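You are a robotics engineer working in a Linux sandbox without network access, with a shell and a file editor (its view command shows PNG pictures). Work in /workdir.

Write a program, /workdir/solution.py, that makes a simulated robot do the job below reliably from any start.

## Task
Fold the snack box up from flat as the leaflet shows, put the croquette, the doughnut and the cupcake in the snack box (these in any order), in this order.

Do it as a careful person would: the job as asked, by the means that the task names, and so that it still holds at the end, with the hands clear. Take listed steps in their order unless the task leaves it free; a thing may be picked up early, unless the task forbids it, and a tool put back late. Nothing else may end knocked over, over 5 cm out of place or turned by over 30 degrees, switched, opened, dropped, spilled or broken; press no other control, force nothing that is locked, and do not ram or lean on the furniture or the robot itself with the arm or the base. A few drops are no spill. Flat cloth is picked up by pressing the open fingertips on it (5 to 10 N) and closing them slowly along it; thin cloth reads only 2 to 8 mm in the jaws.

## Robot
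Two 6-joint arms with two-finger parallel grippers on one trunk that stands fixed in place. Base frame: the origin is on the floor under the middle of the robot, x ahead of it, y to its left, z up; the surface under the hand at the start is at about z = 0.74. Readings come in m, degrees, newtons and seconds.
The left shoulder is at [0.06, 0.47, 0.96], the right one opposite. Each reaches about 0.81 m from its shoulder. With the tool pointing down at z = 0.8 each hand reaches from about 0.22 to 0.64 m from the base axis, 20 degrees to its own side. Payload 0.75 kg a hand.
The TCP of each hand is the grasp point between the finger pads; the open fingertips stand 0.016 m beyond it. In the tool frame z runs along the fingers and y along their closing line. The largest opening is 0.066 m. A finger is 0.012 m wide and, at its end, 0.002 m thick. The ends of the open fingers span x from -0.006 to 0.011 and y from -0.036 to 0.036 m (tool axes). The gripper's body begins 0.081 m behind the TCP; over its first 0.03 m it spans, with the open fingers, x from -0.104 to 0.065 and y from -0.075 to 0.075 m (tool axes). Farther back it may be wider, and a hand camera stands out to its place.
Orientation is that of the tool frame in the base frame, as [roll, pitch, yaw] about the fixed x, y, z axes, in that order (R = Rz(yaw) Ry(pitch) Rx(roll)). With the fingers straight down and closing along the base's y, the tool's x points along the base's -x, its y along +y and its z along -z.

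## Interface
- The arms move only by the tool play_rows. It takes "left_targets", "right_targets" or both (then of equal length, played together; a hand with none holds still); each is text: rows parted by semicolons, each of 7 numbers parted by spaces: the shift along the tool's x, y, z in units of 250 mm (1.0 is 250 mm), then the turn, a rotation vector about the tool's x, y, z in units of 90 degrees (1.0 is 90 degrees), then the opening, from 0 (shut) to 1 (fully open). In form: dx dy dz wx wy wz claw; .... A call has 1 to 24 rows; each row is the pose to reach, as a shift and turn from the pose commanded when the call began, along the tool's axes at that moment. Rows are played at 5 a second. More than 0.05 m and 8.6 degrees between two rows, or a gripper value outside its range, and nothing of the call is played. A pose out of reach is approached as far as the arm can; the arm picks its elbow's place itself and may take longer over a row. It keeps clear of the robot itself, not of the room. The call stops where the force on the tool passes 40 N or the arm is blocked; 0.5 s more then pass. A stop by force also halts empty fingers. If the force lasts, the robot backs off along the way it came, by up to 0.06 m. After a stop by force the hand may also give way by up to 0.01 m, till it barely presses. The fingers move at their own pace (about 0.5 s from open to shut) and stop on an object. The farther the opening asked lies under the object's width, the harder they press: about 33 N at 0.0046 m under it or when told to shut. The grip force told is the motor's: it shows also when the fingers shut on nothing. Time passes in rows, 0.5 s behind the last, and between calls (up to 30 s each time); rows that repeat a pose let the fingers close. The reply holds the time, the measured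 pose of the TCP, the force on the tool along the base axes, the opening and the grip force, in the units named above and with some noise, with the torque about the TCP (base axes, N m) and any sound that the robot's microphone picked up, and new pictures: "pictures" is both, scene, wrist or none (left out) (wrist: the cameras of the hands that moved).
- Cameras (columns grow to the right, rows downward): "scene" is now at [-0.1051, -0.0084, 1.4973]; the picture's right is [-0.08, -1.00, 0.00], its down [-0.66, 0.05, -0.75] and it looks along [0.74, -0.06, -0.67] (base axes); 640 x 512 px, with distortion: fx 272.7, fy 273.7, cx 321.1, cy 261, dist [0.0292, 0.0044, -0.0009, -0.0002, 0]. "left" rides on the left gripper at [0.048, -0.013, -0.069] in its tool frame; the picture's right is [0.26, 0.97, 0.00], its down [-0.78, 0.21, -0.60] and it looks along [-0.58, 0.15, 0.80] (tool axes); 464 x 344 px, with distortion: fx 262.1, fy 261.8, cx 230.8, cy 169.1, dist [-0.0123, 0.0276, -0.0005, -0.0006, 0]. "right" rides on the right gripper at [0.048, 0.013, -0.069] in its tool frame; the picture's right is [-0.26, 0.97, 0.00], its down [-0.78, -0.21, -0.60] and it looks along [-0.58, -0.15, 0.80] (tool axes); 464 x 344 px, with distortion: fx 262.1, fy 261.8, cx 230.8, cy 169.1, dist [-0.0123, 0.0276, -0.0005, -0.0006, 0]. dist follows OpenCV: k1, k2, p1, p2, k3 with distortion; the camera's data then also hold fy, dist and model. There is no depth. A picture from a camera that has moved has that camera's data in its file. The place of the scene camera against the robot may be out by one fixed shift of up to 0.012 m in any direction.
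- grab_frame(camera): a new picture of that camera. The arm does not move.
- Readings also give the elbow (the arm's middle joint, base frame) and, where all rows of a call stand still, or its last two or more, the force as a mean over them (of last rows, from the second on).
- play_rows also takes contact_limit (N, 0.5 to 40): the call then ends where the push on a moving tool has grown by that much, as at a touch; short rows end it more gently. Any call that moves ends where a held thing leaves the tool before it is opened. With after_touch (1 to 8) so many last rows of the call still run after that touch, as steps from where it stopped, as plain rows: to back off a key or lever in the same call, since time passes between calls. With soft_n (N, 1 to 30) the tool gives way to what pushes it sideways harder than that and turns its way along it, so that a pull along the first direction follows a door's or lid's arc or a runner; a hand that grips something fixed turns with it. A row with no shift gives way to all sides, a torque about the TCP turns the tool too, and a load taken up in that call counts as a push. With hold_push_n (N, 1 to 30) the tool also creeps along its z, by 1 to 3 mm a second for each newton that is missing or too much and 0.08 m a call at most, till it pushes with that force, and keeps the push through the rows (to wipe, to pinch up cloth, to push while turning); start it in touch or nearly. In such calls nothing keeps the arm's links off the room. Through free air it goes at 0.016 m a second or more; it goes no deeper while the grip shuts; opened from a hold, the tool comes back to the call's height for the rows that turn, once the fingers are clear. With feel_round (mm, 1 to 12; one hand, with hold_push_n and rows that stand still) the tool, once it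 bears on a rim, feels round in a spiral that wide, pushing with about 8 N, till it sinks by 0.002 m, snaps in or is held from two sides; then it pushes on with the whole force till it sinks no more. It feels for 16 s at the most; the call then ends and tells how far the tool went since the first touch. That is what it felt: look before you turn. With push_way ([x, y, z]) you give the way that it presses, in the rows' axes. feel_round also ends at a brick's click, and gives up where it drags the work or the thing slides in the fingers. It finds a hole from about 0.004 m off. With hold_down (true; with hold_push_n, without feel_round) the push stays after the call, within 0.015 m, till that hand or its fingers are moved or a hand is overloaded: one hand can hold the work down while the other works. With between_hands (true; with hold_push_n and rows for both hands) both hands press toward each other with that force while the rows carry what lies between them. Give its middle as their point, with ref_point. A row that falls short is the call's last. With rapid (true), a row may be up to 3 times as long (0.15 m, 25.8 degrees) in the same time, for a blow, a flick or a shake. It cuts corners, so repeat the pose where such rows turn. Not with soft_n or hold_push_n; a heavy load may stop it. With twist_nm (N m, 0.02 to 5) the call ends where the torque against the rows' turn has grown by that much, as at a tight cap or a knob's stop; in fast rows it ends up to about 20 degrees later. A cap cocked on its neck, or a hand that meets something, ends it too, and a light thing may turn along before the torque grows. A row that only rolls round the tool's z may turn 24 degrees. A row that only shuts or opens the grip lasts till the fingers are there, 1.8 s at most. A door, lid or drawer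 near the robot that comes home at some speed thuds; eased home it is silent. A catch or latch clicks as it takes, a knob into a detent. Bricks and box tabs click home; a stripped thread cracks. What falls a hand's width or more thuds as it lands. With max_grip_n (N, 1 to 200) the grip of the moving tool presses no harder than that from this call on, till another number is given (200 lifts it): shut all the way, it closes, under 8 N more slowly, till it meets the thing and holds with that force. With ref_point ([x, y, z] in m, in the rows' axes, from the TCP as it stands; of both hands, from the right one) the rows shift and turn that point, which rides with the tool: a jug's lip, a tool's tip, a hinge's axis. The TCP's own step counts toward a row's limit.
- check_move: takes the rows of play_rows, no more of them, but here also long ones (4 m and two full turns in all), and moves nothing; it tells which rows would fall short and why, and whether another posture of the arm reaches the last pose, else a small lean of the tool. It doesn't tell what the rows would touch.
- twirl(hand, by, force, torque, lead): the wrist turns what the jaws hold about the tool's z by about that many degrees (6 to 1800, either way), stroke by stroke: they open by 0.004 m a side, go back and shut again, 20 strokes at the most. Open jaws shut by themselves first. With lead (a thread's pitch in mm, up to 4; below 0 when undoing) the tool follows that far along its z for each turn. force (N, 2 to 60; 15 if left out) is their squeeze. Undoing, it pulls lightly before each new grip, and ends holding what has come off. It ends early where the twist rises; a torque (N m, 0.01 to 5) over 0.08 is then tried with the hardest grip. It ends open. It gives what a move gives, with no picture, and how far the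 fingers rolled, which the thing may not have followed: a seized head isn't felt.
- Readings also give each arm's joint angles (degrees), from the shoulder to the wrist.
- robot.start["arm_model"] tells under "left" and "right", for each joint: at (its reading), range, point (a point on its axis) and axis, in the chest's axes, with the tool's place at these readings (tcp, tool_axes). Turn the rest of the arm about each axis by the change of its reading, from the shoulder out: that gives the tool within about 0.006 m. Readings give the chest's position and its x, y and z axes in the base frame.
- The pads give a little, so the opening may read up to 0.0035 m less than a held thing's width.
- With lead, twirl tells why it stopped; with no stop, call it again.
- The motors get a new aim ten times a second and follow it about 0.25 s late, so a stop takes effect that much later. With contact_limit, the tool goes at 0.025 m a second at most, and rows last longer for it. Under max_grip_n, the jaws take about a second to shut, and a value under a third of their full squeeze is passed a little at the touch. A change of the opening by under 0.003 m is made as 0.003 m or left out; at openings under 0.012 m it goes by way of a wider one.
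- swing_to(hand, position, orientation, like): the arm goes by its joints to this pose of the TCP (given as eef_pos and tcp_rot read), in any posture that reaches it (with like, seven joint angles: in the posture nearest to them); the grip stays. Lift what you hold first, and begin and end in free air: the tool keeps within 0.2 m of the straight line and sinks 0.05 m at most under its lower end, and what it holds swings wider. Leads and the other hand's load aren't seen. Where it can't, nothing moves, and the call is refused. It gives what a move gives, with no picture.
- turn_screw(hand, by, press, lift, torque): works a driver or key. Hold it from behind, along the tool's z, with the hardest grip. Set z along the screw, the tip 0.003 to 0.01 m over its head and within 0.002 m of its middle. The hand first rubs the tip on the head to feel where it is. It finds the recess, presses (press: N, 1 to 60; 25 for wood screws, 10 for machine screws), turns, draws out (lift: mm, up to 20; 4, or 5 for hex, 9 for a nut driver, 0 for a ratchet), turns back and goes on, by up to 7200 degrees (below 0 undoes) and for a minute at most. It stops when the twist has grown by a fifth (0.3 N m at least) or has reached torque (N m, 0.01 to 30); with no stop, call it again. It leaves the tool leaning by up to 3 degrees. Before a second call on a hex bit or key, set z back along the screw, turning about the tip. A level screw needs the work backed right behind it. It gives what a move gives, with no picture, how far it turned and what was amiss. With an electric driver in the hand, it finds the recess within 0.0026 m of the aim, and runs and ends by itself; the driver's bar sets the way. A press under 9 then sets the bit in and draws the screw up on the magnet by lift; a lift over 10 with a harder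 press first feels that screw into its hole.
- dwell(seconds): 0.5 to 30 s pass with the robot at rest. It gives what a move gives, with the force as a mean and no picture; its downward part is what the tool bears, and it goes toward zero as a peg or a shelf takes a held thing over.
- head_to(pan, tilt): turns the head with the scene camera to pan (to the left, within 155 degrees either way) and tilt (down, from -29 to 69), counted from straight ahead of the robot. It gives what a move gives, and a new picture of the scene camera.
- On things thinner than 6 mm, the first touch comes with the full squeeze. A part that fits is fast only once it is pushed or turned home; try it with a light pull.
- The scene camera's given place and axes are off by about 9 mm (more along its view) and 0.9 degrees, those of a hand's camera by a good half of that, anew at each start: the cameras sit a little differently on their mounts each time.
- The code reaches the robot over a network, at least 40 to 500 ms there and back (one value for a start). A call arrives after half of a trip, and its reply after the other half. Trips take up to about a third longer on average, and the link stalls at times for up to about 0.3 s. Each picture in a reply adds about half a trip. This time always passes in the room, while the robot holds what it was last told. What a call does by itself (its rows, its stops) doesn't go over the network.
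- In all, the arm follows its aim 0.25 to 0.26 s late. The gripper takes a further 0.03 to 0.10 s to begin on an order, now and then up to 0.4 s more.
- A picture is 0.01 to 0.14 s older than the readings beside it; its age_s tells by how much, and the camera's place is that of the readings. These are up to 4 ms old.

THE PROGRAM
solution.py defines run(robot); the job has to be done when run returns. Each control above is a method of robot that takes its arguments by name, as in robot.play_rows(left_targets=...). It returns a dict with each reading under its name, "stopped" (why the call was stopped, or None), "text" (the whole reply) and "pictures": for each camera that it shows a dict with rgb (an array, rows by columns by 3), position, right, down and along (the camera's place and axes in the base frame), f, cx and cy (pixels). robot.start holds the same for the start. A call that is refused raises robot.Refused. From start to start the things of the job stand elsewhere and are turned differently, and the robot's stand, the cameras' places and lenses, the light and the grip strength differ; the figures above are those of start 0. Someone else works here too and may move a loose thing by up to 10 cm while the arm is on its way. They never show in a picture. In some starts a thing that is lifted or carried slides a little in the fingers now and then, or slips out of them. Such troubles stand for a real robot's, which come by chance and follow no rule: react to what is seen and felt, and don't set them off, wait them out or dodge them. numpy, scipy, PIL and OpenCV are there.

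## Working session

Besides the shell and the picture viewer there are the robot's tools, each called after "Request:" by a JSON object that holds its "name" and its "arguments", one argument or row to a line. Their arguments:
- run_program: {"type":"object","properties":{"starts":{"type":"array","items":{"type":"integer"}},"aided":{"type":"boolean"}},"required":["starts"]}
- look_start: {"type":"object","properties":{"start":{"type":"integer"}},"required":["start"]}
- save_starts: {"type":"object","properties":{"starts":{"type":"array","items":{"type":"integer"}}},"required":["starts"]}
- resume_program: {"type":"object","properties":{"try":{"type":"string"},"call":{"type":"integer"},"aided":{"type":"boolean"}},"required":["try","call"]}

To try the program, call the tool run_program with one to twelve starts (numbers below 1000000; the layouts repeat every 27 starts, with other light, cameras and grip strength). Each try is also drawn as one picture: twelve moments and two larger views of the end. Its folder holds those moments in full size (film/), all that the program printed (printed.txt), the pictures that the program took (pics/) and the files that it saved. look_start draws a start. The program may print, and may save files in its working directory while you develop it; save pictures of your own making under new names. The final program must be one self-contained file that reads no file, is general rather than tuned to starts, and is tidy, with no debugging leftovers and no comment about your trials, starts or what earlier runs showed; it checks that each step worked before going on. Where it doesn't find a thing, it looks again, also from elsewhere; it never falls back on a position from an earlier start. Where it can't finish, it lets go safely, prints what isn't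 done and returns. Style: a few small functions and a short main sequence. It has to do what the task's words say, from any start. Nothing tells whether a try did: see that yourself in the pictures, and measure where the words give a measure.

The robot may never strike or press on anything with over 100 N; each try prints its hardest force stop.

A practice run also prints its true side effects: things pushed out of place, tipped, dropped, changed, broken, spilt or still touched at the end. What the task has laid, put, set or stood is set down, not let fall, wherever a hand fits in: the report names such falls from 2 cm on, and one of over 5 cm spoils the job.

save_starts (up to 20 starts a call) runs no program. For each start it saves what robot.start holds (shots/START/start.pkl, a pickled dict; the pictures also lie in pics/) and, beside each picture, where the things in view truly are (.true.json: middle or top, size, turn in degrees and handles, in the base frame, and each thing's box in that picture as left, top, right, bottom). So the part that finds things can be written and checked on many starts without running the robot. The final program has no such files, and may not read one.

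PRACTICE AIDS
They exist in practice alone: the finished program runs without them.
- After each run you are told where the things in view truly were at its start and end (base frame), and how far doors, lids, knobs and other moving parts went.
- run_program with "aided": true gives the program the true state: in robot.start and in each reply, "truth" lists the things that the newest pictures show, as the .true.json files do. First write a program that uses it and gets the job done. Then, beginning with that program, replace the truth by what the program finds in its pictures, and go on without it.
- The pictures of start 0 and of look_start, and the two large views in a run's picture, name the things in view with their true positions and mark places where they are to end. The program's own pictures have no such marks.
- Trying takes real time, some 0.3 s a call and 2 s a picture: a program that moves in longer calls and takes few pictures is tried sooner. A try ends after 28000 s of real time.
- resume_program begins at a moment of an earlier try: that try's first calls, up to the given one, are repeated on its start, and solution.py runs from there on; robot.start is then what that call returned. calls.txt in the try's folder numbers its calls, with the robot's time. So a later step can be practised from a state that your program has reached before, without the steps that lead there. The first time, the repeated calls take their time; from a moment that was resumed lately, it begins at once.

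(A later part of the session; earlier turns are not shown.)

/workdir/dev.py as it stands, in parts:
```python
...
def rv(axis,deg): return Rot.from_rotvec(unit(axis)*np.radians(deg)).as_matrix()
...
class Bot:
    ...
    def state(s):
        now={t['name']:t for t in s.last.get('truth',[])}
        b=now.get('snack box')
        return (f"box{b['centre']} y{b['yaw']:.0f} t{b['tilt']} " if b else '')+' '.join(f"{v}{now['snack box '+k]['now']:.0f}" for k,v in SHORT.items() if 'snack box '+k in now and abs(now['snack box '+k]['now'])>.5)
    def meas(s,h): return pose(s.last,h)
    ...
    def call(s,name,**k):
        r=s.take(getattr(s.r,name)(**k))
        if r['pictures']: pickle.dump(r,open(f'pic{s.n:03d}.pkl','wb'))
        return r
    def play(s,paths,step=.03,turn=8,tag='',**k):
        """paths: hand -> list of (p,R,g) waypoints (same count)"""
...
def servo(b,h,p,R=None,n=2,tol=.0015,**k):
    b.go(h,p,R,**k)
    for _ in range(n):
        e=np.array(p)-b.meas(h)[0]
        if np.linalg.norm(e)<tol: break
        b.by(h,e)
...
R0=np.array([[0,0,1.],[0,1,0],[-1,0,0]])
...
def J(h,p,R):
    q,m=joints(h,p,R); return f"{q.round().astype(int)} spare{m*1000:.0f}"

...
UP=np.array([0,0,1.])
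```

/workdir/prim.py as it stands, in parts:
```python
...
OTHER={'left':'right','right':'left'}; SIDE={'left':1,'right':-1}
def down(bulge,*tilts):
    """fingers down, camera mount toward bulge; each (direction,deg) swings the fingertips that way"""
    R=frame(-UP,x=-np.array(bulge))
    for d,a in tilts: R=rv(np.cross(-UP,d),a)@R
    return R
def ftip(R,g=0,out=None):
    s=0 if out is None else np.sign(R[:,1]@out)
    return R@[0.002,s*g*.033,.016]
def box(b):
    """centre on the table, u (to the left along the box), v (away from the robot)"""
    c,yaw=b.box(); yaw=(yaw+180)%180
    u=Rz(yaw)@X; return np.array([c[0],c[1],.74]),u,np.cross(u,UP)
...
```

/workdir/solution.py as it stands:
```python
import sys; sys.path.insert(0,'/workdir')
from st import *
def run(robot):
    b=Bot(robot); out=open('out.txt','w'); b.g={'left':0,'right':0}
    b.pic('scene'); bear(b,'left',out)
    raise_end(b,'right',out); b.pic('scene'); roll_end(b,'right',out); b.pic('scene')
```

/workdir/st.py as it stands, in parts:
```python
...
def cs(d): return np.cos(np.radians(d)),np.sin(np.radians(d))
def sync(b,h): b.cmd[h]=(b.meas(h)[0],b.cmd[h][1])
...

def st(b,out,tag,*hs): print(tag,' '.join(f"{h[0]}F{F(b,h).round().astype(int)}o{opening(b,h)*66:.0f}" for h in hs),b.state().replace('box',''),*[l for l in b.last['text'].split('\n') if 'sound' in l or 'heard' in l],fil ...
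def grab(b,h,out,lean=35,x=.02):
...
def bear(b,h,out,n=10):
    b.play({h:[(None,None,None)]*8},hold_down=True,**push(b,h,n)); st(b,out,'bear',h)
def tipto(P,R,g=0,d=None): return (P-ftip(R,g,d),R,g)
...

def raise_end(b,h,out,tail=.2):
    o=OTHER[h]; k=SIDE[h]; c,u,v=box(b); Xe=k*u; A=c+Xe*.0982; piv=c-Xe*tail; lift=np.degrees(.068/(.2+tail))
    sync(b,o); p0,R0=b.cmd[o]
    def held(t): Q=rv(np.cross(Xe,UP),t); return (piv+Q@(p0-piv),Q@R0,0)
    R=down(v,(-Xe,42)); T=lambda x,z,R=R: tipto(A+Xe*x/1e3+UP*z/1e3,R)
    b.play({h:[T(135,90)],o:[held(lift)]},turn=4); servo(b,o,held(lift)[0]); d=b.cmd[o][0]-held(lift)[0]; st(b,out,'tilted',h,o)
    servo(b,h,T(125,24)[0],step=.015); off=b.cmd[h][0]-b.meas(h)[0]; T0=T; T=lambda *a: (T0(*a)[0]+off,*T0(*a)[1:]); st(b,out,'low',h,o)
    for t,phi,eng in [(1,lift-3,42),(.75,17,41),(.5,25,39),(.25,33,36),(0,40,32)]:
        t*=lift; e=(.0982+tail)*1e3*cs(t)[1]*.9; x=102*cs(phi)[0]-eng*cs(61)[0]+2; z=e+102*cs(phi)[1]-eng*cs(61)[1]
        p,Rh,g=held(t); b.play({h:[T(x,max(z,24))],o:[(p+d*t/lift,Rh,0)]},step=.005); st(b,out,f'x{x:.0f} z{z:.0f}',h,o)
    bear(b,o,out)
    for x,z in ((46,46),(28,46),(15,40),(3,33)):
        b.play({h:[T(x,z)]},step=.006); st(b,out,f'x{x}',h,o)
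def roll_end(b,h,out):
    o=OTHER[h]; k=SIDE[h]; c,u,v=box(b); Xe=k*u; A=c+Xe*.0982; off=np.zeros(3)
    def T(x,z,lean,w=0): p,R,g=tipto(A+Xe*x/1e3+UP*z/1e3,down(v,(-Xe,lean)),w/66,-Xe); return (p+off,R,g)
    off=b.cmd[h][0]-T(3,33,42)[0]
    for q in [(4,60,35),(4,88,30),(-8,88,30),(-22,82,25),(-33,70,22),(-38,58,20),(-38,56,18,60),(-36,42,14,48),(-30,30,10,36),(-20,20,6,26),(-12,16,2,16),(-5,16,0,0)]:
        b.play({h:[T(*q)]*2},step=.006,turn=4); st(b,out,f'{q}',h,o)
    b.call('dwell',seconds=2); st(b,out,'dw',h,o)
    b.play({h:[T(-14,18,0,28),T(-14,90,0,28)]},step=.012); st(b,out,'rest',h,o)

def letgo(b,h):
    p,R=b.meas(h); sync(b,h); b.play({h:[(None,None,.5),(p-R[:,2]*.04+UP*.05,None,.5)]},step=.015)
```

```bash
cd /workdir; ls runs | tail -8; cat runs/049_start16/out.txt; ls runs/049_start16 runs/049_start16/film runs/049_start16/pics; cat tools_v.py; cat o.sh; python3 -c "
import json
d=json.load(open('shots/16/pics/'+sorted(__import__('os').listdir('shots/16/pics'))[-1])) if 0 else None
"; ls shots/16 shots/16/pics
```

```text
042_start16
043_start16
044_start16
045_start16
046_start16
047_start16
048_start16
049_start16
bear lF[-5  4 12]o2 [0.383, 0.091, 0.742] y90 t0 F77 B77 lfe83 lbe74 rfe-1
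tilted rF[ 1  2 -2]o0 lF[ 0  0 -2]o2 [0.384, 0.098, 0.767] y88 t9 F70 B77 lfe83 lbe74 rfe-1 ro1 rt1
low rF[-2 -2  2]o0 lF[-1  1 -1]o2 [0.384, 0.098, 0.768] y88 t9 F70 B77 lfe83 lbe74 rfe-1 ro1 rt1
x83 z21 rF[-3 -3  1]o0 lF[-1 -1 -2]o2 [0.385, 0.098, 0.768] y88 t9 F70 B77 lfe83 lbe74 rfe-1 ro1 rt1
x80 z28 rF[-1 -2  0]o0 lF[-2  2  2]o2 [0.388, 0.098, 0.765] y88 t8 F70 B77 lfe83 lbe74 rfe-1 lo1 ro1 rt1
x76 z32 rF[-2 -3  0]o0 lF[-3  2  1]o2 [0.388, 0.099, 0.753] y89 t6 F71 B77 lfe83 lbe74 rfe-1 lo8 lt4 li4 ro1 rt1
x70 z35 rF[-2 -2 -2]o0 lF[-3  2  1]o2 [0.384, 0.099, 0.747] y89 t2 F79 B77 lfe83 lbe74 rfe-1 lo15 lt8 li7 ro1 rt1
x65 z38 rF[-2 -6  1]o0 lF[-5  6 12]o2 [0.386, 0.099, 0.745] y88 t3 F80 B77 lfe83 lbe74 rfe-1 lo14 lt9 li8 ro1 rt1
bear lF[-3  7 10]o2 [0.387, 0.099, 0.744] y88 t3 F80 B77 lfe83 lbe74 rfe-1 lo14 lt10 li9 ro1 rt1
x46 rF[-3 -6  2]o0 lF[-5  7 12]o2 [0.387, 0.099, 0.742] y89 t0 F77 B77 lfe83 lbe74 rfe-1 lo9 lt39 li15 ro1 rt1 ri1
x28 rF[-3 -6  2]o0 lF[-2  6 11]o2 [0.388, 0.099, 0.742] y89 t0 F77 B77 lfe83 lbe74 rfe-1 lo11 lt63 li14 ro1 rt1 ri1
x15 rF[-2 -5  1]o0 lF[-3  6 10]o2 [0.388, 0.099, 0.742] y89 t0 F77 B77 lfe83 lbe74 rfe-1 lo12 lt84 li13 ro1 rt1 ri1
x3 rF[-2 -6  2]o0 lF[-3  6 11]o2 [0.388, 0.099, 0.742] y89 t0 F77 B77 lfe83 lbe74 rfe-1 lo11 lt107 li12 ro1 rt1 ri1
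(4, 60, 35) rF[ 0 -2 -3]o0 lF[-2  6 10]o2 [0.388, 0.098, 0.742] y89 t0 F77 B77 lfe83 lbe74 rfe-1 lo10 lt102 li8 ro1 rt1 ri1
(4, 88, 30) rF[ 0  0 -2]o0 lF[-1  6 10]o2 [0.388, 0.098, 0.742] y89 t0 F77 B77 lfe83 lbe74 rfe-1 lo2 lt56 li2 ro1 rt1 ri1
(-8, 88, 30) rF[-4 -3  0]o0 lF[-1  5 10]o2 [0.388, 0.098, 0.742] y89 t0 F78 B77 lfe83 lbe74 rfe-1 lo2 lt56 li2 ro1 rt1 ri1
(-22, 82, 25) rF[-3 -4  1]o0 lF[-2  6 10]o2 [0.388, 0.097, 0.742] y89 t0 F78 B77 lfe83 lbe74 rfe-1 lo2 lt56 li2 ro1 rt1 ri1
(-33, 70, 22) rF[-3 -5  1]o0 lF[-1  5 10]o2 [0.388, 0.097, 0.742] y89 t0 F78 B77 lfe83 lbe74 rfe-1 lo2 lt56 li2 ro1 rt1 ri1
(-38, 58, 20) rF[-3 -4  1]o0 lF[ 0  4 10]o2 [0.388, 0.097, 0.742] y89 t0 F78 B77 lfe83 lbe74 rfe-1 lo2 lt56 li2 ro1 rt1 ri1
(-38, 56, 18, 60) rF[ 4  5 -1]o60 lF[-2  5 10]o2 [0.388, 0.097, 0.742] y89 t0 F78 B77 lfe83 lbe74 rfe-1 lo2 lt56 li2 ro1 rt1 ri1
(-36, 42, 14, 48) rF[-4 -4  1]o48 lF[-1  5 10]o2 [0.388, 0.097, 0.742] y89 t0 F78 B77 lfe83 lbe74 rfe-1 lo2 lt56 li2 ro1 rt1 ri1
(-30, 30, 10, 36) rF[-4 -5  1]o36 lF[-1  4 10]o2 [0.388, 0.097, 0.742] y89 t0 F78 B77 lfe83 lbe74 rfe-1 lo2 lt56 li2 ro1 rt1 ri1
(-20, 20, 6, 26) rF[-4 -5  2]o26 lF[-2  4 10]o2 [0.388, 0.097, 0.742] y89 t0 F78 B77 lfe83 lbe74 rfe-1 lo2 lt56 li2 ro1 rt1 ri1
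(-12, 16, 2, 16) rF[-3 -6  2]o16 lF[-2  4 11]o2 [0.388, 0.096, 0.742] y89 t0 F78 B77 lfe83 lbe73 rfe-1 lo2 lt56 li2 ro1 rt1 ri1
(-5, 16, 0, 0) rF[-4 -6  1]o0 lF[-2  5 12]o2 [0.388, 0.096, 0.742] y89 t0 F78 B76 lfe81 lbe74 rfe-1 lo2 lt56 li2 ro1 rt1 ri1
dw rF[-3 -5  0]o0 lF[-3  5 12]o2 [0.388, 0.096, 0.742] y89 t0 F78 B76 lfe81 lbe74 rfe-1 lo2 lt56 li2 ro1 rt1 ri1
rest rF[-1  0 -3]o28 lF[-2  6 11]o2 [0.388, 0.096, 0.742] y89 t0 F78 B78 lfe81 lbe61 rfe-1 lo2 lt56 li2 ro1 rt1 ri1
runs/049_start16:
calls.txt
film
film.png
log.txt
out.txt
pic001.pkl
pic019.pkl
pic034.pkl
pics
printed.txt
rec.pkl
solution.py

runs/049_start16/film:
00_363s.png
01_367s.png
02_367s.png
03_386s.png
04_386s.png
05_390s.png
06_390s.png
07_412s.png
08_412s.png
09_412s.png
10_412s.png
11_412s.png

runs/049_start16/pics:
283_scene.json
283_scene.png
302_scene.json
302_scene.png
318_scene.json
318_scene.png
import cv2, numpy as np, sys
def montage(files, cols, out, crop=None, scale=1, labels=None):
    ims=[]
    for i,f in enumerate(files):
        im=cv2.imread(f) if isinstance(f,str) else f
        if crop: im=im[crop[1]:crop[3],crop[0]:crop[2]]
        im=cv2.resize(im,None,fx=scale,fy=scale,interpolation=cv2.INTER_CUBIC if scale>=1 else cv2.INTER_AREA)
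        if labels: cv2.putText(im,str(labels[i]),(3,14),0,0.5,(0,255,255),1)
        ims.append(im)
    h=max(i.shape[0] for i in ims); w=max(i.shape[1] for i in ims)
    rows=(len(ims)+cols-1)//cols
    M=np.zeros((rows*h,cols*w,3),np.uint8)
    for i,im in enumerate(ims):
        M[(i//cols)*h:(i//cols)*h+im.shape[0],(i%cols)*w:(i%cols)*w+im.shape[1]]=im
    cv2.imwrite(out,M)
def project(pic,P):
    P=np.asarray(P,float)-np.array(pic['position']); z=P@np.array(pic['along'])
    x=P@np.array(pic['right'])/z; y=P@np.array(pic['down'])/z
    k1,k2,p1,p2,k3=pic['dist']; r=x*x+y*y; s=1+r*(k1+r*(k2+r*k3))
    u=pic['f']*(x*s+2*p1*x*y+p2*(r+2*x*x))+pic['cx']; v=pic['fy']*(y*s+p1*(r+2*y*y)+2*p2*x*y)+pic['cy']
    return np.where(z>0,u,-1e3),np.where(z>0,v,-1e3)
def topview(pic,x0=.05,x1=.9,y0=-.6,y1=.6,res=.003,z=.741):
    X,Y=np.meshgrid(np.arange(x1,x0,-res),np.arange(y1,y0,-res),indexing='ij')
    u,v=project(pic,np.dstack([X,Y,np.full_like(X,z)]))
    return cv2.remap(np.ascontiguousarray(pic['rgb'][...,::-1]),u.astype('f4'),v.astype('f4'),cv2.INTER_LINEAR)
d=$(ls -d /workdir/runs/* | tail -1); echo $d; cat $d/out.txt | sed -e 's/box\[/[/' | cut -c1-900; grep -A0 -E "reach|stopped in row [0-9]+ \(.*\): the" $d/log.txt | cut -c1-260 | head -${1:-4}; ls $d/pics/*.png | xargs -n1 basename | tr '\n' ' '
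shots/16:
pics
start.pkl

shots/16/pics:
000_left.json
000_left.png
000_left.true.json
000_right.json
000_right.png
000_right.true.json
000_scene.json
000_scene.png
000_scene.true.json
```

```bash
cd /workdir; python3 -c "
import json
d=json.load(open('shots/16/pics/000_scene.true.json'))
for t in (d if isinstance(d,list) else d.get('things',d)): print(t)
"; python3 -c "
import cv2
im=cv2.imread('runs/049_start16/film/05_390s.png'); print(im.shape)
"
```

```text
{'name': 'snack box', 'centre': [0.371, 0.198, 0.741], 'size': [0.196, 0.133, 0.003], 'yaw': 84.0, 'tilt': 0, 'foot_top_z': [0.74, 0.743], 'box': [231, 267, 313, 318]}
{'name': 'croquette', 'centre': [0.377, -0.23, 0.759], 'size': [0.078, 0.036, 0.03], 'yaw': 78.0, 'tilt': 0, 'foot_top_z': [0.744, 0.774], 'box': [416, 289, 447, 307]}
{'name': 'snack box inside', 'top': [0.367, 0.199, 0.743], 'size': [0.152, 0.106], 'yaw': 84.0}
{'name': 'doughnut', 'centre': [0.46, -0.247, 0.756], 'size': [0.057, 0.054, 0.024], 'yaw': 78.0, 'tilt': 0, 'foot_top_z': [0.744, 0.768], 'box': [423, 265, 445, 283]}
{'name': 'cupcake', 'centre': [0.546, -0.265, 0.763], 'size': [0.048, 0.048, 0.039], 'yaw': 78.0, 'tilt': 0, 'foot_top_z': [0.744, 0.783], 'box': [429, 241, 441, 259]}
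{'name': 'snack box left outer wall', 'centre': [0.357, 0.077, 0.741], 'moves': 'turns', 'axis': [-0.99, 0.11, 0.0], 'pivot': [0.36, 0.101, 0.741], 'now': 0.0, 'shut_open': [90.0, 0.0], 'box': [301, 277, 330, 322]}
{'name': 'snack box back wall', 'centre': [0.281, 0.209, 0.741], 'moves': 'turns', 'axis': [0.11, 0.99, 0.0], 'pivot': [0.305, 0.206, 0.741], 'now': 0.0, 'shut_open': [90.0, 0.0], 'box': [225, 304, 300, 335]}
{'name': 'snack box left back ear', 'centre': [0.268, 0.085, 0.741], 'handles': [[0.27, 0.06, 0.741]], 'moves': 'turns', 'axis': [-0.99, 0.11, 0.0], 'pivot': [0.27, 0.114, 0.741], 'now': 0.0, 'shut_open': [90.0, 0.0], 'box': [296, 318, 323, 335]}
{'name': 'snack box left wall top', 'centre': [0.354, 0.05, 0.741], 'moves': 'turns', 'axis': [-0.99, 0.11, 0.0], 'pivot': [0.355, 0.053, 0.741], 'now': 0.0, 'shut_open': [90.0, 0.0], 'box': [320, 281, 331, 321]}
{'name': 'snack box left inner wall', 'centre': [0.351, 0.023, 0.741], 'handles': [[0.35, 0.007, 0.741]], 'moves': 'turns', 'axis': [-0.99, 0.11, 0.0], 'pivot': [0.354, 0.046, 0.741], 'now': 0.0, 'shut_open': [90.0, 0.0], 'box': [322, 282, 347, 323]}
{'name': 'snack box front wall', 'centre': [0.461, 0.188, 0.741], 'moves': 'turns', 'axis': [-0.11, -0.99, 0.0], 'pivot': [0.437, 0.191, 0.741], 'now': 0.0, 'shut_open': [90.0, 0.0], 'box': [250, 255, 316, 277]}
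{'name': 'snack box left front ear', 'centre': [0.446, 0.065, 0.741], 'handles': [[0.439, 0.04, 0.741]], 'moves': 'turns', 'axis': [-0.99, 0.11, 0.0], 'pivot': [0.451, 0.094, 0.741], 'now': 0.0, 'shut_open': [90.0, 0.0], 'box': [312, 265, 335, 280]}
{'name': 'snack box right outer wall', 'centre': [0.385, 0.32, 0.741], 'moves': 'turns', 'axis': [0.99, -0.11, 0.0], 'pivot': [0.382, 0.296, 0.741], 'now': 0.0, 'shut_open': [90.0, 0.0], 'box': [214, 263, 249, 305]}
{'name': 'snack box right back ear', 'centre': [0.296, 0.332, 0.741], 'handles': [[0.303, 0.356, 0.741]], 'moves': 'turns', 'axis': [0.99, -0.11, 0.0], 'pivot': [0.291, 0.303, 0.741], 'now': 0.0, 'shut_open': [90.0, 0.0], 'box': [206, 302, 231, 319]}
{'name': 'cake tray', 'centre': [0.46, -0.247, 0.746], 'size': [0.18, 0.3, 0.013], 'yaw': 78.0, 'tilt': 0, 'foot_top_z': [0.74, 0.753], 'box': [393, 233, 468, 329]}
{'name': 'snack box right wall top', 'centre': [0.388, 0.347, 0.741], 'moves': 'turns', 'axis': [0.99, -0.11, 0.0], 'pivot': [0.388, 0.344, 0.741], 'now': 0.0, 'shut_open': [90.0, 0.0], 'box': [213, 264, 233, 300]}
(400, 640, 3)
```

View /workdir/runs/049_start16/film.png

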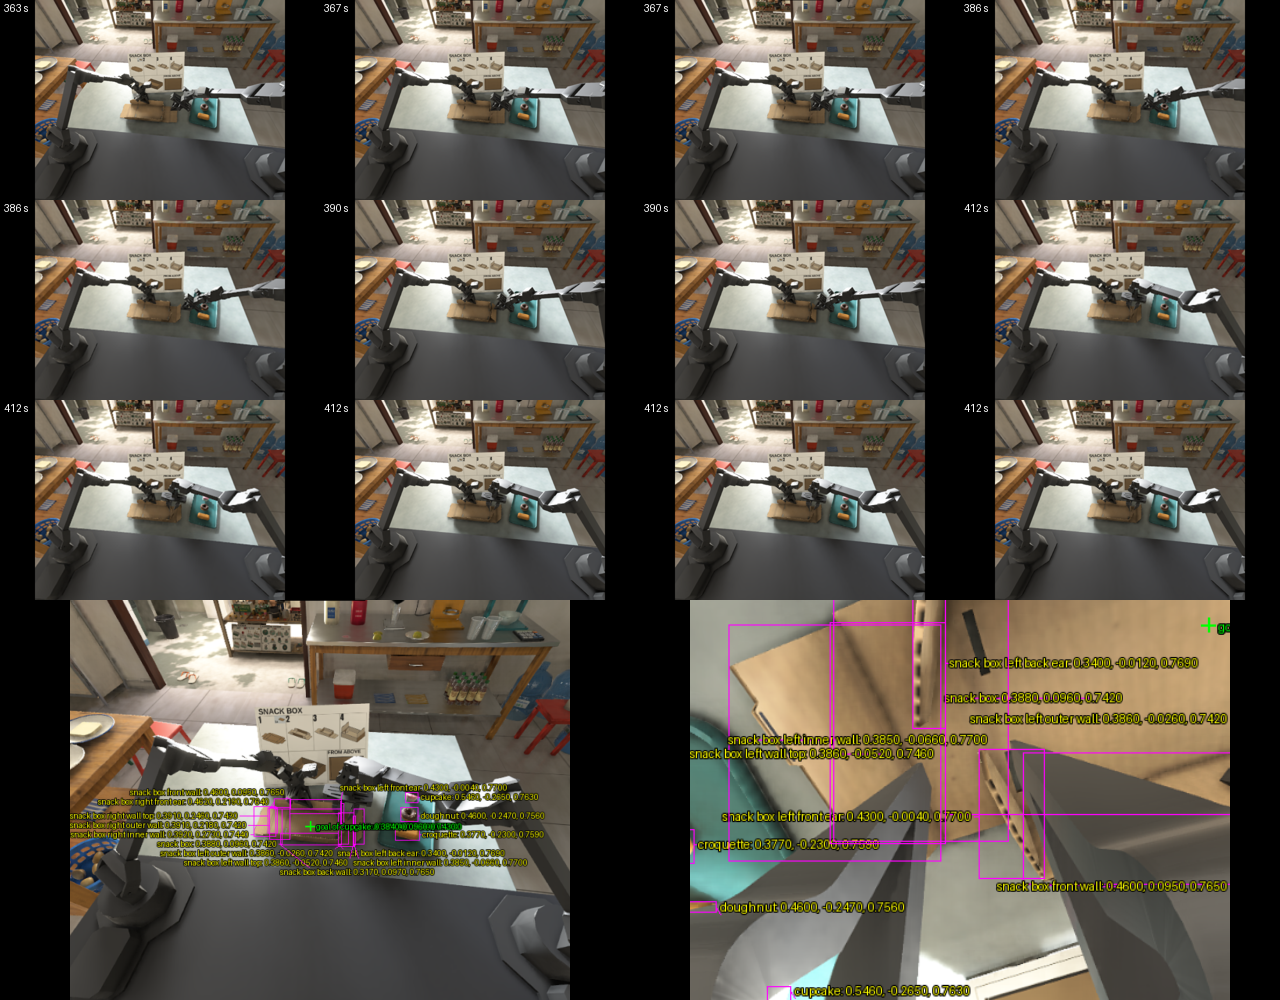

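```bash
cd /workdir
python3 - <<'E'
s=open('st.py').read()
a=s.index('def raise_end'); z=s.index('def letgo')
new='''def raise_end(b,h,out,tail=.2):
    o=OTHER[h]; k=SIDE[h]; c,u,v=box(b); Xe=k*u; A=c+Xe*.0982; piv=c-Xe*tail; lift=np.degrees(.068/(.2+tail)); off=np.zeros(3)
    sync(b,o); p0,R0=b.cmd[o]
    def held(t): Q=rv(np.cross(Xe,UP),t); return (piv+Q@(p0-piv),Q@R0,0)
    def T(x,z,lean=48,w=66): p,R,g=tipto(A+Xe*x/1e3+UP*z/1e3,down(v,(-Xe,lean)),w/66,Xe); return (p+off,R,g)
    b.play({h:[T(135,100)],o:[held(lift)]},turn=4); servo(b,o,held(lift)[0]); st(b,out,'tilted',h,o)
    servo(b,h,T(125,60)[0],step=.015); servo(b,h,T(78,20)[0],step=.01); off=b.cmd[h][0]-b.meas(h)[0]; st(b,out,'low',h,o)
    b.play({h:[T(75,30)],o:[held(0)]},step=.005,turn=2); st(b,out,'down',h,o); bear(b,o,out)
    for a in (35,50,65,80,90):
        b.play({h:[T(80*cs(a)[0],80*cs(a)[1],48-(a-35)*.2,66-(a-35)*.5)]},step=.006); st(b,out,f'a{a}',h,o)
    for a in (115,140,165,185):
        b.play({h:[T(32*cs(a)[0],50+32*cs(a)[1],35,30)]},step=.006); st(b,out,f'a{a}',h,o)
    b.call('dwell',seconds=3)
    b.play({h:[T(32*cs(a)[0],50+32*cs(a)[1],35,30) for a in (150,120,90)]+[T(70,85,35,30)]},step=.012); st(b,out,'rest',h,o)
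def roll_end(b,h,out):
    o=OTHER[h]; k=SIDE[h]; c,u,v=box(b); Xe=k*u; A=c+Xe*.0982; off=np.zeros(3)
    def T(x,z,lean,w=0): p,R,g=tipto(A+Xe*x/1e3+UP*z/1e3,down(v,(-Xe,lean)),w/66,-Xe); return (p+off,R,g)
    b.play({h:[T(60,72,35,50)]}); servo(b,h,T(55,70,35,50)[0]); off=b.cmd[h][0]-b.meas(h)[0]
    for q in [(20,76,35,50),(0,82,35,50),(-16,78,35,50),(-28,66,35,50),(-35,52,32,50),(-36,43,25,46),(-33,35,15,38),(-22,24,5,26),(-14,20,0,16),(-5,18,0,0)]:
        b.play({h:[T(*q)]*2},step=.006,turn=4); st(b,out,f'{q}',h,o)
    b.call('dwell',seconds=2); st(b,out,'dw',h,o)
    b.play({h:[T(-17,18,0,28),T(-17,90,0,28)]},step=.012); st(b,out,'rest',h,o)

'''
open('st.py','w').write(s[:a]+new+s[z:])
E
cat fake.py | head -40; python3 - <<'E'
import sys; sys.path.insert(0,'/workdir')
from prim import *
u=Y;v=X;c=np.array([.383,.094,.74]);Xe=-u;A=c+Xe*.0982
for x,z,l,w,d in [(135,100,48,66,1),(78,20,48,66,1),(0,80,37,40,1),(-32,47,35,30,1),(-36,43,25,46,-1),(-5,18,0,0,-1),(-17,90,0,28,-1)]:
    R=down(v,(-Xe,l)); p=A+Xe*x/1e3+UP*z/1e3-ftip(R,w/66,d*Xe); print(x,z,J('right',p,R))
E
```

```text
import sys,os,runpy,copy
sys.path.insert(0,'/workdir')
from dev import *
class Fake:
    class Refused(Exception): pass
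    def __init__(s,n):
        s.start=pickle.load(open(f'/workdir/shots/{n}/start.pkl','rb'))
        T={}
        for c in ['scene','left','right']:
            for t in json.load(open(f'/workdir/shots/{n}/pics/000_{c}.true.json'))['things']: T[t['name']]=t
        s.start['truth']=list(T.values()); s.P={h:pose(s.start,h) for h in HANDS}; s.g={h:1 for h in HANDS}; s.n=0; s.warn=set()
    def reply(s,stopped=None):
        r={k:v for k,v in s.start.items() if k!='arm_model'}; r['stopped']=stopped; r['text']='time'; r['pictures']={}; s.n+=1
        for h in HANDS:
            p,R=s.P[h]; r[h+'_eef_pos']=list(p); r[h+'_tcp_rot']=list(Rot.from_matrix(R).as_euler('xyz',degrees=True)); r[h+'_opening']=s.g[h]*.066
            r[h+'_joint angles']=list(np.insert(joints(h,p,R)[0],2,0))
        return r
    def play_rows(s,left_targets=None,right_targets=None,contact_limit=None,**k):
        stopped=None
        for h,t in (('left',left_targets),('right',right_targets)):
            if not t: continue
            p0,R0=s.P[h]; rows=np.array([r.split() for r in t.split(';')],float); assert len(rows)<=24
            for i,r in enumerate(rows):
                p,R=p0+R0@r[:3]*.25,R0@Rot.from_rotvec(r[3:6]*np.pi/2).as_matrix(); s.g[h]=r[6]
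                z=(p+tip(R,low(R),r[6]))[2]
                if z<.741: 
                    p=p+[0,0,.741-z]
                    if contact_limit: stopped=f"stopped in row {i+1} row's line"
                s.P[h]=(p,R); q,m=joints(h,p,R)
                if (m<.005 or q[4]<10 or q[4]>122 or abs(q[5])>172 or q[1]>69 or abs(q[3])>150) and (s.n//12,h) not in s.warn: s.warn.add((s.n//12,h)); print('call',s.n+1,h,J(h,p,R))
                if stopped: break
        return s.reply(stopped)
    def swing_to(s,hand,position,orientation,like=None):
        s.P[hand]=(np.array(position),Rot.from_euler('xyz',orientation,degrees=True).as_matrix()); return s.reply()
    def __getattr__(s,n): return lambda **k: s.reply()
os.makedirs('/tmp/fake',exist_ok=True); os.chdir('/tmp/fake')
runpy.run_path('/workdir/solution.py')['run'](Fake(int(sys.argv[1]))); print('fake ok')
135 100 [ 31  21 113  72  42 -24] spare225
78 20 [ 37  36 106  85  36 -35] spare195
0 80 [47 36 86 43 37 17] spare125
-32 47 [50 44 78 39 36 22] spare101
-36 43 [50 45 77 25 41 34] spare98
-5 18 [55 58 50  0 72 55] spare34
-17 90 [55 53 47  0 81 55] spare29
```

Request:
{"name": "resume_program", "arguments": {
  "try": "047_start16",
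  "call": 234,
  "aided": true
}}

```text
start 16: the program ran to its end; ended at 424 s after 41 calls; force stops 0; side effects: snack box front is still touched; snack box left inner is still touched; picture: runs/050_start16/film.png
truly, at the start (base frame, m): snack box middle [0.371, 0.198, 0.741], turned 84.0 degrees; croquette middle [0.377, -0.23, 0.759], turned 78.0 degrees; snack box inside top [0.367, 0.199, 0.743], turned 84.0 degrees; doughnut middle [0.46, -0.247, 0.756], turned 78.0 degrees; cupcake middle [0.546, -0.265, 0.763], turned 78.0 degrees; snack box left outer wall middle [0.357, 0.077, 0.741], turned to 0.0 degrees (shut 90.0, open 0.0); snack box back wall middle [0.281, 0.209, 0.741], turned to 0.0 degrees (shut 90.0, open 0.0); snack box left back ear middle [0.268, 0.085, 0.741], turned to 0.0 degrees (shut 90.0, open 0.0); snack box left wall top middle [0.354, 0.05, 0.741], turned to 0.0 degrees (shut 90.0, open 0.0); snack box left inner wall middle [0.351, 0.023, 0.741], turned to 0.0 degrees (shut 90.0, open 0.0); snack box front wall middle [0.461, 0.188, 0.741], turned to 0.0 degrees (shut 90.0, open 0.0); snack box left front ear middle [0.446, 0.065, 0.741], turned to 0.0 degrees (shut 90.0, open 0.0); snack box right outer wall middle [0.385, 0.32, 0.741], turned to 0.0 degrees (shut 90.0, open 0.0); snack box right back ear middle [0.296, 0.332, 0.741], turned to 0.0 degrees (shut 90.0, open 0.0); cake tray middle [0.46, -0.247, 0.746], turned 78.0 degrees; snack box right wall top middle [0.388, 0.347, 0.741], turned to 0.0 degrees (shut 90.0, open 0.0)
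truly, at the end (base frame, m): snack box middle [0.386, 0.094, 0.742], turned 88.0 degrees; croquette middle [0.377, -0.23, 0.759], turned 78.0 degrees; snack box inside top [0.382, 0.094, 0.743], turned 88.0 degrees; doughnut middle [0.46, -0.247, 0.756], turned 78.0 degrees; cupcake middle [0.546, -0.265, 0.763], turned 78.0 degrees; snack box front wall middle [0.458, 0.092, 0.765], turned to 77.5 degrees (shut 90.0, open 0.0); snack box left inner wall middle [0.383, 0.011, 0.811], turned to 2.4 degrees (shut 90.0, open 0.0); snack box left wall top middle [0.382, -0.008, 0.792], turned to 48.5 degrees (shut 90.0, open 0.0); snack box left outer wall middle [0.382, -0.007, 0.766], turned to 82.7 degrees (shut 90.0, open 0.0); snack box left back ear middle [0.34, 0.0, 0.77], turned to 87.7 degrees (shut 90.0, open 0.0); snack box right front ear middle [0.463, 0.216, 0.764], turned to -0.7 degrees (shut 90.0, open 0.0); snack box right outer wall middle [0.391, 0.217, 0.742], turned to 1.0 degrees (shut 90.0, open 0.0); snack box back wall middle [0.315, 0.097, 0.765], turned to 78.5 degrees (shut 90.0, open 0.0); snack box right wall top middle [0.392, 0.244, 0.742], turned to 1.3 degrees (shut 90.0, open 0.0); snack box right inner wall middle [0.393, 0.271, 0.744], turned to 1.1 degrees (shut 90.0, open 0.0); snack box right back ear middle [0.32, 0.221, 0.764], turned to -1.1 degrees (shut 90.0, open 0.0)
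truly, parts that move: snack box left outer wall turns from 90 (shut) to 0 (open) degrees: 0 at the start, 0 to 102.3 on the way, 82.7 at the end; snack box back wall turns from 90 (shut) to 0 (open) degrees: 0 at the start, 0 to 78.5 on the way, 78.5 at the end; snack box left back ear turns from 90 (shut) to 0 (open) degrees: 0 at the start, 0 to 129.8 on the way, 87.7 at the end; snack box left wall top turns from 90 (shut) to 0 (open) degrees: 0 at the start, 0 to 74.8 on the way, 48.5 at the end; snack box left inner wall turns from 90 (shut) to 0 (open) degrees: 0 at the start, -1 to 14.3 on the way, 2.4 at the end; snack box front wall turns from 90 (shut) to 0 (open) degrees: 0 at the start, 0 to 78.6 on the way, 77.5 at the end; snack box left front ear turns from 90 (shut) to 0 (open) degrees: 0 at the start, 0 to 150.2 on the way, 88.6 at the end; snack box right outer wall turns from 90 (shut) to 0 (open) degrees: 0 at the start, 0 to 2.2 on the way, 1 at the end
```

```bash
cd /workdir; ./o.sh | sed -e 's/rfe-1//; s/ro1 rt1//'
```

```text
/workdir/runs/050_start16
bear lF[-5  4 12]o2 [0.383, 0.091, 0.742] y90 t0 F77 B77 lfe83 lbe74 
tilted rF[ 4  1 -2]o66 lF[ 1  0 -3]o2 [0.381, 0.099, 0.765] y88 t8 F70 B77 lfe83 lbe74   ri1
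low rF[-3 -2  1]o66 lF[ 0 -1 -3]o2 [0.382, 0.098, 0.767] y88 t8 F70 B77 lfe83 lbe74   ri1
down rF[ 0 -2 -3]o66 lF[-5  6 10]o2 [0.385, 0.097, 0.743] y88 t1 F78 B77 lfe83 lbe74  lo10 lt6 li5  ri1
bear lF[-4  5 10]o2 [0.385, 0.097, 0.743] y88 t1 F78 B77 lfe83 lbe74  lo10 lt6 li5  ri1
a35 rF[ 0 -2 -3]o66 lF[-5  7 10]o2 [0.385, 0.096, 0.743] y88 t2 F78 B77 lfe83 lbe74  lo15 lt9 li8  ri1
a50 rF[ 0 -3 -2]o58 lF[-4  5 12]o2 [0.385, 0.096, 0.743] y88 t2 F79 B77 lfe83 lbe74  lo29 lt9 li8  ri1
a65 rF[ 1 -2 -2]o50 lF[-6  6 11]o2 [0.385, 0.096, 0.742] y88 t0 F77 B76 lfe83 lbe75  lo48 lt8 li7  ri1
a80 rF[-2 -4  0]o45 lF[-5  6  9]o2 [0.386, 0.096, 0.742] y88 t1 F78 B74 lfe83 lbe81  lo66 lt7 li6  ri1
a90 rF[-3 -5  2]o38 lF[-5  5 11]o2 [0.386, 0.096, 0.742] y88 t0 F77 B74 lfe86 lbe85  lo77 lt7 li6  ri1
a115 rF[-3 -6  1]o30 lF[-4  6 10]o2 [0.386, 0.096, 0.741] y88 t0 F77 B74 lfe89 lbe88  lo86 lt7 li6  ri1
a140 rF[-3 -7  2]o31 lF[-4  6 10]o2 [0.386, 0.096, 0.742] y88 t0 F77 B74 lfe103 lbe100  lo93 lt9 li7  ri1
a165 rF[-4 -9  8]o31 lF[-4  5 10]o2 [0.386, 0.096, 0.741] y88 t0 F77 B73 lfe138 lbe123  lo98 lt13 li6  ri1
a185 rF[ -7 -15  18]o31 lF[-2  4 10]o2 [0.386, 0.096, 0.741] y88 t0 F76 B70 lfe150 lbe130  lo101 lt16 li1  ri1
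rest rF[2 3 0]o30 lF[-2  4 12]o2 [0.386, 0.096, 0.742] y88 t0 F77 B65 lfe88 lbe76  lo57 lt5 li2  ri1
(20, 76, 35, 50) rF[-3 -3  0]o50 lF[-2  4 11]o2 [0.386, 0.095, 0.742] y88 t0 F77 B65 lfe88 lbe80  lo71 lt5 li2  ri1
(0, 82, 35, 50) rF[-3 -3  1]o50 lF[-2  4 10]o2 [0.386, 0.095, 0.742] y88 t0 F77 B65 lfe88 lbe87  lo84 lt6 li2  ri1
(-16, 78, 35, 50) rF[-2 -4  0]o50 lF[-2  4 11]o2 [0.386, 0.095, 0.742] y88 t0 F77 B65 lfe96 lbe94  lo92 lt9 li4  ri1
(-28, 66, 35, 50) rF[-3 -5  3]o50 lF[-2  4 12]o2 [0.386, 0.095, 0.741] y88 t0 F77 B65 lfe118 lbe103  lo96 lt16 li10  ri1
(-35, 52, 32, 50) rF[-3 -4  5]o51 lF[-2  4 11]o2 [0.386, 0.095, 0.741] y88 t0 F77 B67 lfe130 lbe110  lo97 lt36 li13  ri1
(-36, 43, 25, 46) rF[-2 -5  6]o46 lF[-2  4 12]o2 [0.386, 0.095, 0.741] y88 t0 F77 B71 lfe130 lbe116  lo97 lt51 li13  ri1
(-33, 35, 15, 38) rF[ 0 -2  9]o38 lF[-2  4 12]o2 [0.386, 0.095, 0.741] y88 t0 F77 B74 lfe129 lbe119  lo97 lt58 li14  ri1
(-22, 24, 5, 26) rF[ 2 -3 16]o26 lF[-1  5 10]o2 [0.386, 0.095, 0.741] y88 t0 F77 B76 lfe127 lbe121  lo97 lt62 li14  ri1
(-14, 20, 0, 16) rF[ 2 -2 16]o17 lF[-2  4 12]o2 [0.386, 0.095, 0.741] y88 t0 F77 B76 lfe127 lbe126  lo97 lt69 li8  ri1
(-5, 18, 0, 0) rF[ 3  0 18]o0 lF[-1  4 10]o2 [0.386, 0.095, 0.741] y88 t0 F77 B77 lfe125 lbe125  lo96 lt75 li1  ri1
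dw rF[ 4 -1 18]o0 lF[-1  5 12]o2 [0.386, 0.094, 0.741] y88 t0 F77 B77 lfe126 lbe125  lo96 lt75 li1  ri1
rest rF[ 0 -1 -1]o28 lF[ 0  3 10]o2 [0.386, 0.094, 0.742] y88 t0 F78 B78 lfe89 lbe88  lo83 lt49 li2  ri1
283_scene.png 308_scene.png 325_scene.png 
```

```bash
cd /workdir
python3 - <<'E'
s=open('st.py').read()
a=s.index("    for a in (35,50,65,80,90):"); z=s.index('def letgo')
new='''    off0=off; off=np.zeros(3)
    follow(b,h,[T(80*cs(a)[0],80*cs(a)[1],48-(a-35)*.2,66-(a-35)*.5) for a in (35,50,65,80,92,100)],off0,out)
    b.call('dwell',seconds=2)
    b.play({h:[T(80*cs(a)[0],80*cs(a)[1],37,40) for a in (75,50)]+[T(125,95,35,50)]},step=.012); st(b,out,'rest',h,o)
def follow(b,h,path,off,out,cap=.018):
    for p,R,g in path:
        b.play({h:[(p+off,R,g)]*2},step=.006,turn=4); e=p-b.meas(h)[0]; off=off+.8*e; off*=min(1,cap/np.linalg.norm(off))
        st(b,out,f'e{(e*1e3).round()}',h)
    return off
def roll_end(b,h,out):
    o=OTHER[h]; k=SIDE[h]; c,u,v=box(b); Xe=k*u; A=c+Xe*.0982
    def T(x,z,lean,w=0): return tipto(A+Xe*x/1e3+UP*z/1e3,down(v,(-Xe,lean)),w/66,-Xe)
    b.play({h:[T(88,70,35,50)]}); servo(b,h,T(75,70,35,50)[0]); off=b.cmd[h][0]-b.meas(h)[0]
    follow(b,h,[T(*q) for q in [(40,76,35,50),(15,84,35,50),(-12,86,35,50),(-29,78,35,50),(-41,63,35,52),(-44,52,30,56),(-43,42,25,54),(-39,33,15,46),(-27,22,5,31),(-18,19,0,20),(-5,18,0,0)]],off,out)
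    b.call('dwell',seconds=2); st(b,out,'dw',h,o); sync(b,h)
    b.play({h:[(None,None,.4),(b.cmd[h][0]+UP*.07,None,.4)]},step=.012); st(b,out,'rest',h,o)

'''
s=s[:a]+new+s[z:]
s=s.replace("b.state().replace('box','')","re.sub(r' \\w+-?1\\b(?<![0-9]1)','',b.state().replace('box',''))")
open('st.py','w').write(s)
E
python3 fake.py 16 | tail -3
```

```text
call 27 right [61 77 11  6 78 66] spare-4
fake ok
```

Request:
{"name": "resume_program", "arguments": {
  "try": "047_start16",
  "call": 234,
  "aided": true
}}

```text
start 16: the program ran to its end; ended at 425 s after 39 calls; force stops 0; side effects: snack box front is still touched; picture: runs/051_start16/film.png
truly, at the start (base frame, m): snack box middle [0.371, 0.198, 0.741], turned 84.0 degrees; croquette middle [0.377, -0.23, 0.759], turned 78.0 degrees; snack box inside top [0.367, 0.199, 0.743], turned 84.0 degrees; doughnut middle [0.46, -0.247, 0.756], turned 78.0 degrees; cupcake middle [0.546, -0.265, 0.763], turned 78.0 degrees; snack box left outer wall middle [0.357, 0.077, 0.741], turned to 0.0 degrees (shut 90.0, open 0.0); snack box back wall middle [0.281, 0.209, 0.741], turned to 0.0 degrees (shut 90.0, open 0.0); snack box left back ear middle [0.268, 0.085, 0.741], turned to 0.0 degrees (shut 90.0, open 0.0); snack box left wall top middle [0.354, 0.05, 0.741], turned to 0.0 degrees (shut 90.0, open 0.0); snack box left inner wall middle [0.351, 0.023, 0.741], turned to 0.0 degrees (shut 90.0, open 0.0); snack box front wall middle [0.461, 0.188, 0.741], turned to 0.0 degrees (shut 90.0, open 0.0); snack box left front ear middle [0.446, 0.065, 0.741], turned to 0.0 degrees (shut 90.0, open 0.0); snack box right outer wall middle [0.385, 0.32, 0.741], turned to 0.0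 degrees (shut 90.0, open 0.0); snack box right back ear middle [0.296, 0.332, 0.741], turned to 0.0 degrees (shut 90.0, open 0.0); cake tray middle [0.46, -0.247, 0.746], turned 78.0 degrees; snack box right wall top middle [0.388, 0.347, 0.741], turned to 0.0 degrees (shut 90.0, open 0.0)
truly, at the end (base frame, m): snack box middle [0.386, 0.093, 0.742], turned 88.0 degrees; croquette middle [0.377, -0.23, 0.759], turned 78.0 degrees; snack box inside top [0.382, 0.093, 0.743], turned 88.0 degrees; doughnut middle [0.46, -0.247, 0.756], turned 78.0 degrees; cupcake middle [0.546, -0.265, 0.763], turned 78.0 degrees; snack box front wall middle [0.458, 0.091, 0.765], turned to 77.6 degrees (shut 90.0, open 0.0); snack box left back ear middle [0.336, -0.011, 0.772], turned to 68.5 degrees (shut 90.0, open 0.0); snack box left front ear middle [0.426, -0.007, 0.77], turned to 82.9 degrees (shut 90.0, open 0.0); snack box left wall top middle [0.382, -0.051, 0.767], turned to 0.2 degrees (shut 90.0, open 0.0); snack box left outer wall middle [0.383, -0.027, 0.753], turned to 29.1 degrees (shut 90.0, open 0.0); snack box left inner wall middle [0.382, -0.074, 0.78], turned to 0.4 degrees (shut 90.0, open 0.0); snack box right front ear middle [0.462, 0.215, 0.764], turned to -0.7 degrees (shut 90.0, open 0.0); snack box right outer wall middle [0.39, 0.215, 0.742], turned to 0.9 degrees (shut 90.0, open 0.0); snack box back wall middle [0.313, 0.095, 0.765], turned to 72.4 degrees (shut 90.0, open 0.0); snack box right wall top middle [0.391, 0.243, 0.742], turned to 1.3 degrees (shut 90.0, open 0.0); snack box right inner wall middle [0.392, 0.269, 0.744], turned to 1.0 degrees (shut 90.0, open 0.0)
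truly, parts that move: snack box left outer wall turns from 90 (shut) to 0 (open) degrees: 0 at the start, 0 to 55.6 on the way, 29.1 at the end; snack box back wall turns from 90 (shut) to 0 (open) degrees: 0 at the start, 0 to 76.6 on the way, 72.4 at the end; snack box left back ear turns from 90 (shut) to 0 (open) degrees: 0 at the start, 0 to 77.3 on the way, 68.5 at the end; snack box left wall top turns from 90 (shut) to 0 (open) degrees: 0 at the start, 0 to 9 on the way, 0.2 at the end; snack box left inner wall turns from 90 (shut) to 0 (open) degrees: 0 at the start, 0 to 7.8 on the way, 0.4 at the end; snack box front wall turns from 90 (shut) to 0 (open) degrees: 0 at the start, 0 to 78.9 on the way, 77.6 at the end; snack box left front ear turns from 90 (shut) to 0 (open) degrees: 0 at the start, 0 to 83 on the way, 82.9 at the end; snack box right outer wall turns from 90 (shut) to 0 (open) degrees: 0 at the start, 0 to 2.2 on the way, 0.9 at the end
```

```bash
cd /workdir; ./o.sh | tail -n +6
```

```text
bear lF[-4  6 10]o2 [0.385, 0.096, 0.744] y88 t2 F79 B77 lfe83 lbe74 lo10 lt6 li5
e[-1.  7. 16.] rF[-1 -4 -3]o66 [0.385, 0.096, 0.744] y88 t2 F79 B77 lfe83 lbe74 lo15 lt9 li8
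e[-1.  1.  4.] rF[ 0 -1 -4]o58 [0.385, 0.096, 0.743] y88 F78 B77 lfe83 lbe74 lo38 lt9 li8
e[-1.  0. -1.] rF[-1 -2 -2]o50 [0.385, 0.096, 0.742] y88 t0 F78 B74 lfe83 lbe77 lo56 lt8 li7
e[  1.  -5. -12.] rF[-3 -3  1]o43 [0.385, 0.095, 0.742] y88 t0 F77 B74 lfe83 lbe74 lo29
e[-1. -1. -3.] rF[-2 -3  0]o39 [0.386, 0.095, 0.742] y88 t0 F77 B74 lfe83 lbe74 lo29
e[-0. -1. -0.] rF[-3 -3  1]o35 [0.386, 0.095, 0.742] y88 t0 F77 B74 lfe83 lbe74 lo29
rest rF[ 4  2 -1]o50 lF[-2  5 11]o2 [0.386, 0.094, 0.742] y88 t0 F77 B74 lfe83 lbe74 lo29
e[-0.  0.  1.] rF[-3 -3  1]o50 [0.386, 0.094, 0.742] y88 t0 F77 B74 lfe83 lbe74 lo29
e[-1.  0.  0.] rF[-4 -3  2]o50 [0.386, 0.094, 0.742] y88 t0 F77 B74 lfe83 lbe74 lo29
e[1. 1. 1.] rF[-4 -4  1]o50 [0.386, 0.094, 0.742] y88 t0 F77 B74 lfe83 lbe74 lo29
e[ 0. -1. -0.] rF[-2 -4  1]o50 [0.386, 0.094, 0.742] y88 t0 F77 B74 lfe83 lbe74 lo29
e[0. 1. 1.] rF[-2 -3  2]o50 [0.386, 0.094, 0.742] y88 t0 F77 B74 lfe83 lbe74 lo29
e[-1. -1. -0.] rF[-2 -3  2]o54 [0.386, 0.093, 0.742] y88 t0 F77 B74 lfe83 lbe74 lo29
e[-1. -0. -0.] rF[-3 -3  1]o54 [0.386, 0.093, 0.742] y88 t0 F77 B74 lfe83 lbe74 lo29
e[-1.  0. -0.] rF[-3 -5  1]o45 [0.386, 0.093, 0.742] y88 t0 F78 B74 lfe83 lbe74 lo29
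e[-1.  1.  0.] rF[-3 -5  1]o31 [0.386, 0.093, 0.742] y88 t0 F78 B74 lfe83 lbe74 lo29
e[ 0. -1.  0.] rF[-4 -6  1]o20 [0.386, 0.093, 0.742] y88 t0 F78 B74 lfe83 lbe74 lo29
e[-0. -4. -1.] rF[2 2 1]o0 [0.386, 0.093, 0.742] y88 t0 F78 B74 lfe83 lbe74 lo29
dw rF[1 2 2]o0 lF[-1  3 10]o2 [0.386, 0.093, 0.742] y88 t0 F78 B74 lfe83 lbe74 lo29
rest rF[ 0  0 -1]o26 lF[-1  3 10]o2 [0.386, 0.093, 0.742] y88 t0 F78 B72 lfe83 lbe68 lo29
283_scene.png 305_scene.png 323_scene.png 
```

```bash
cd /workdir; python3 - <<'E'
s=open('st.py').read()
s=s.replace("""    off0=off; off=np.zeros(3)
    follow(b,h,[T(80*cs(a)[0],80*cs(a)[1],48-(a-35)*.2,66-(a-35)*.5) for a in (35,50,65,80,92,100)],off0,out)""",
"""    off0=off; off=np.zeros(3); c,u,v=box(b); Xe=k*u; A=c+Xe*.0982
    follow(b,h,[T(r*cs(a)[0],r*cs(a)[1],48-(a-35)*.2) for r,a in ((74,32),(68,45),(62,60),(60,75),(60,88),(60,98))],off0,out)""")
s=s.replace("[T(80*cs(a)[0],80*cs(a)[1],37,40) for a in (75,50)]+[T(125,95,35,50)]","[T(60*cs(a)[0],60*cs(a)[1],37) for a in (75,45)]+[T(125,90,37)]")
s=s.replace("off=off+.8*e","off=off+.6*e")
open('st.py','w').write(s)
E
```

```text
(no output)
```

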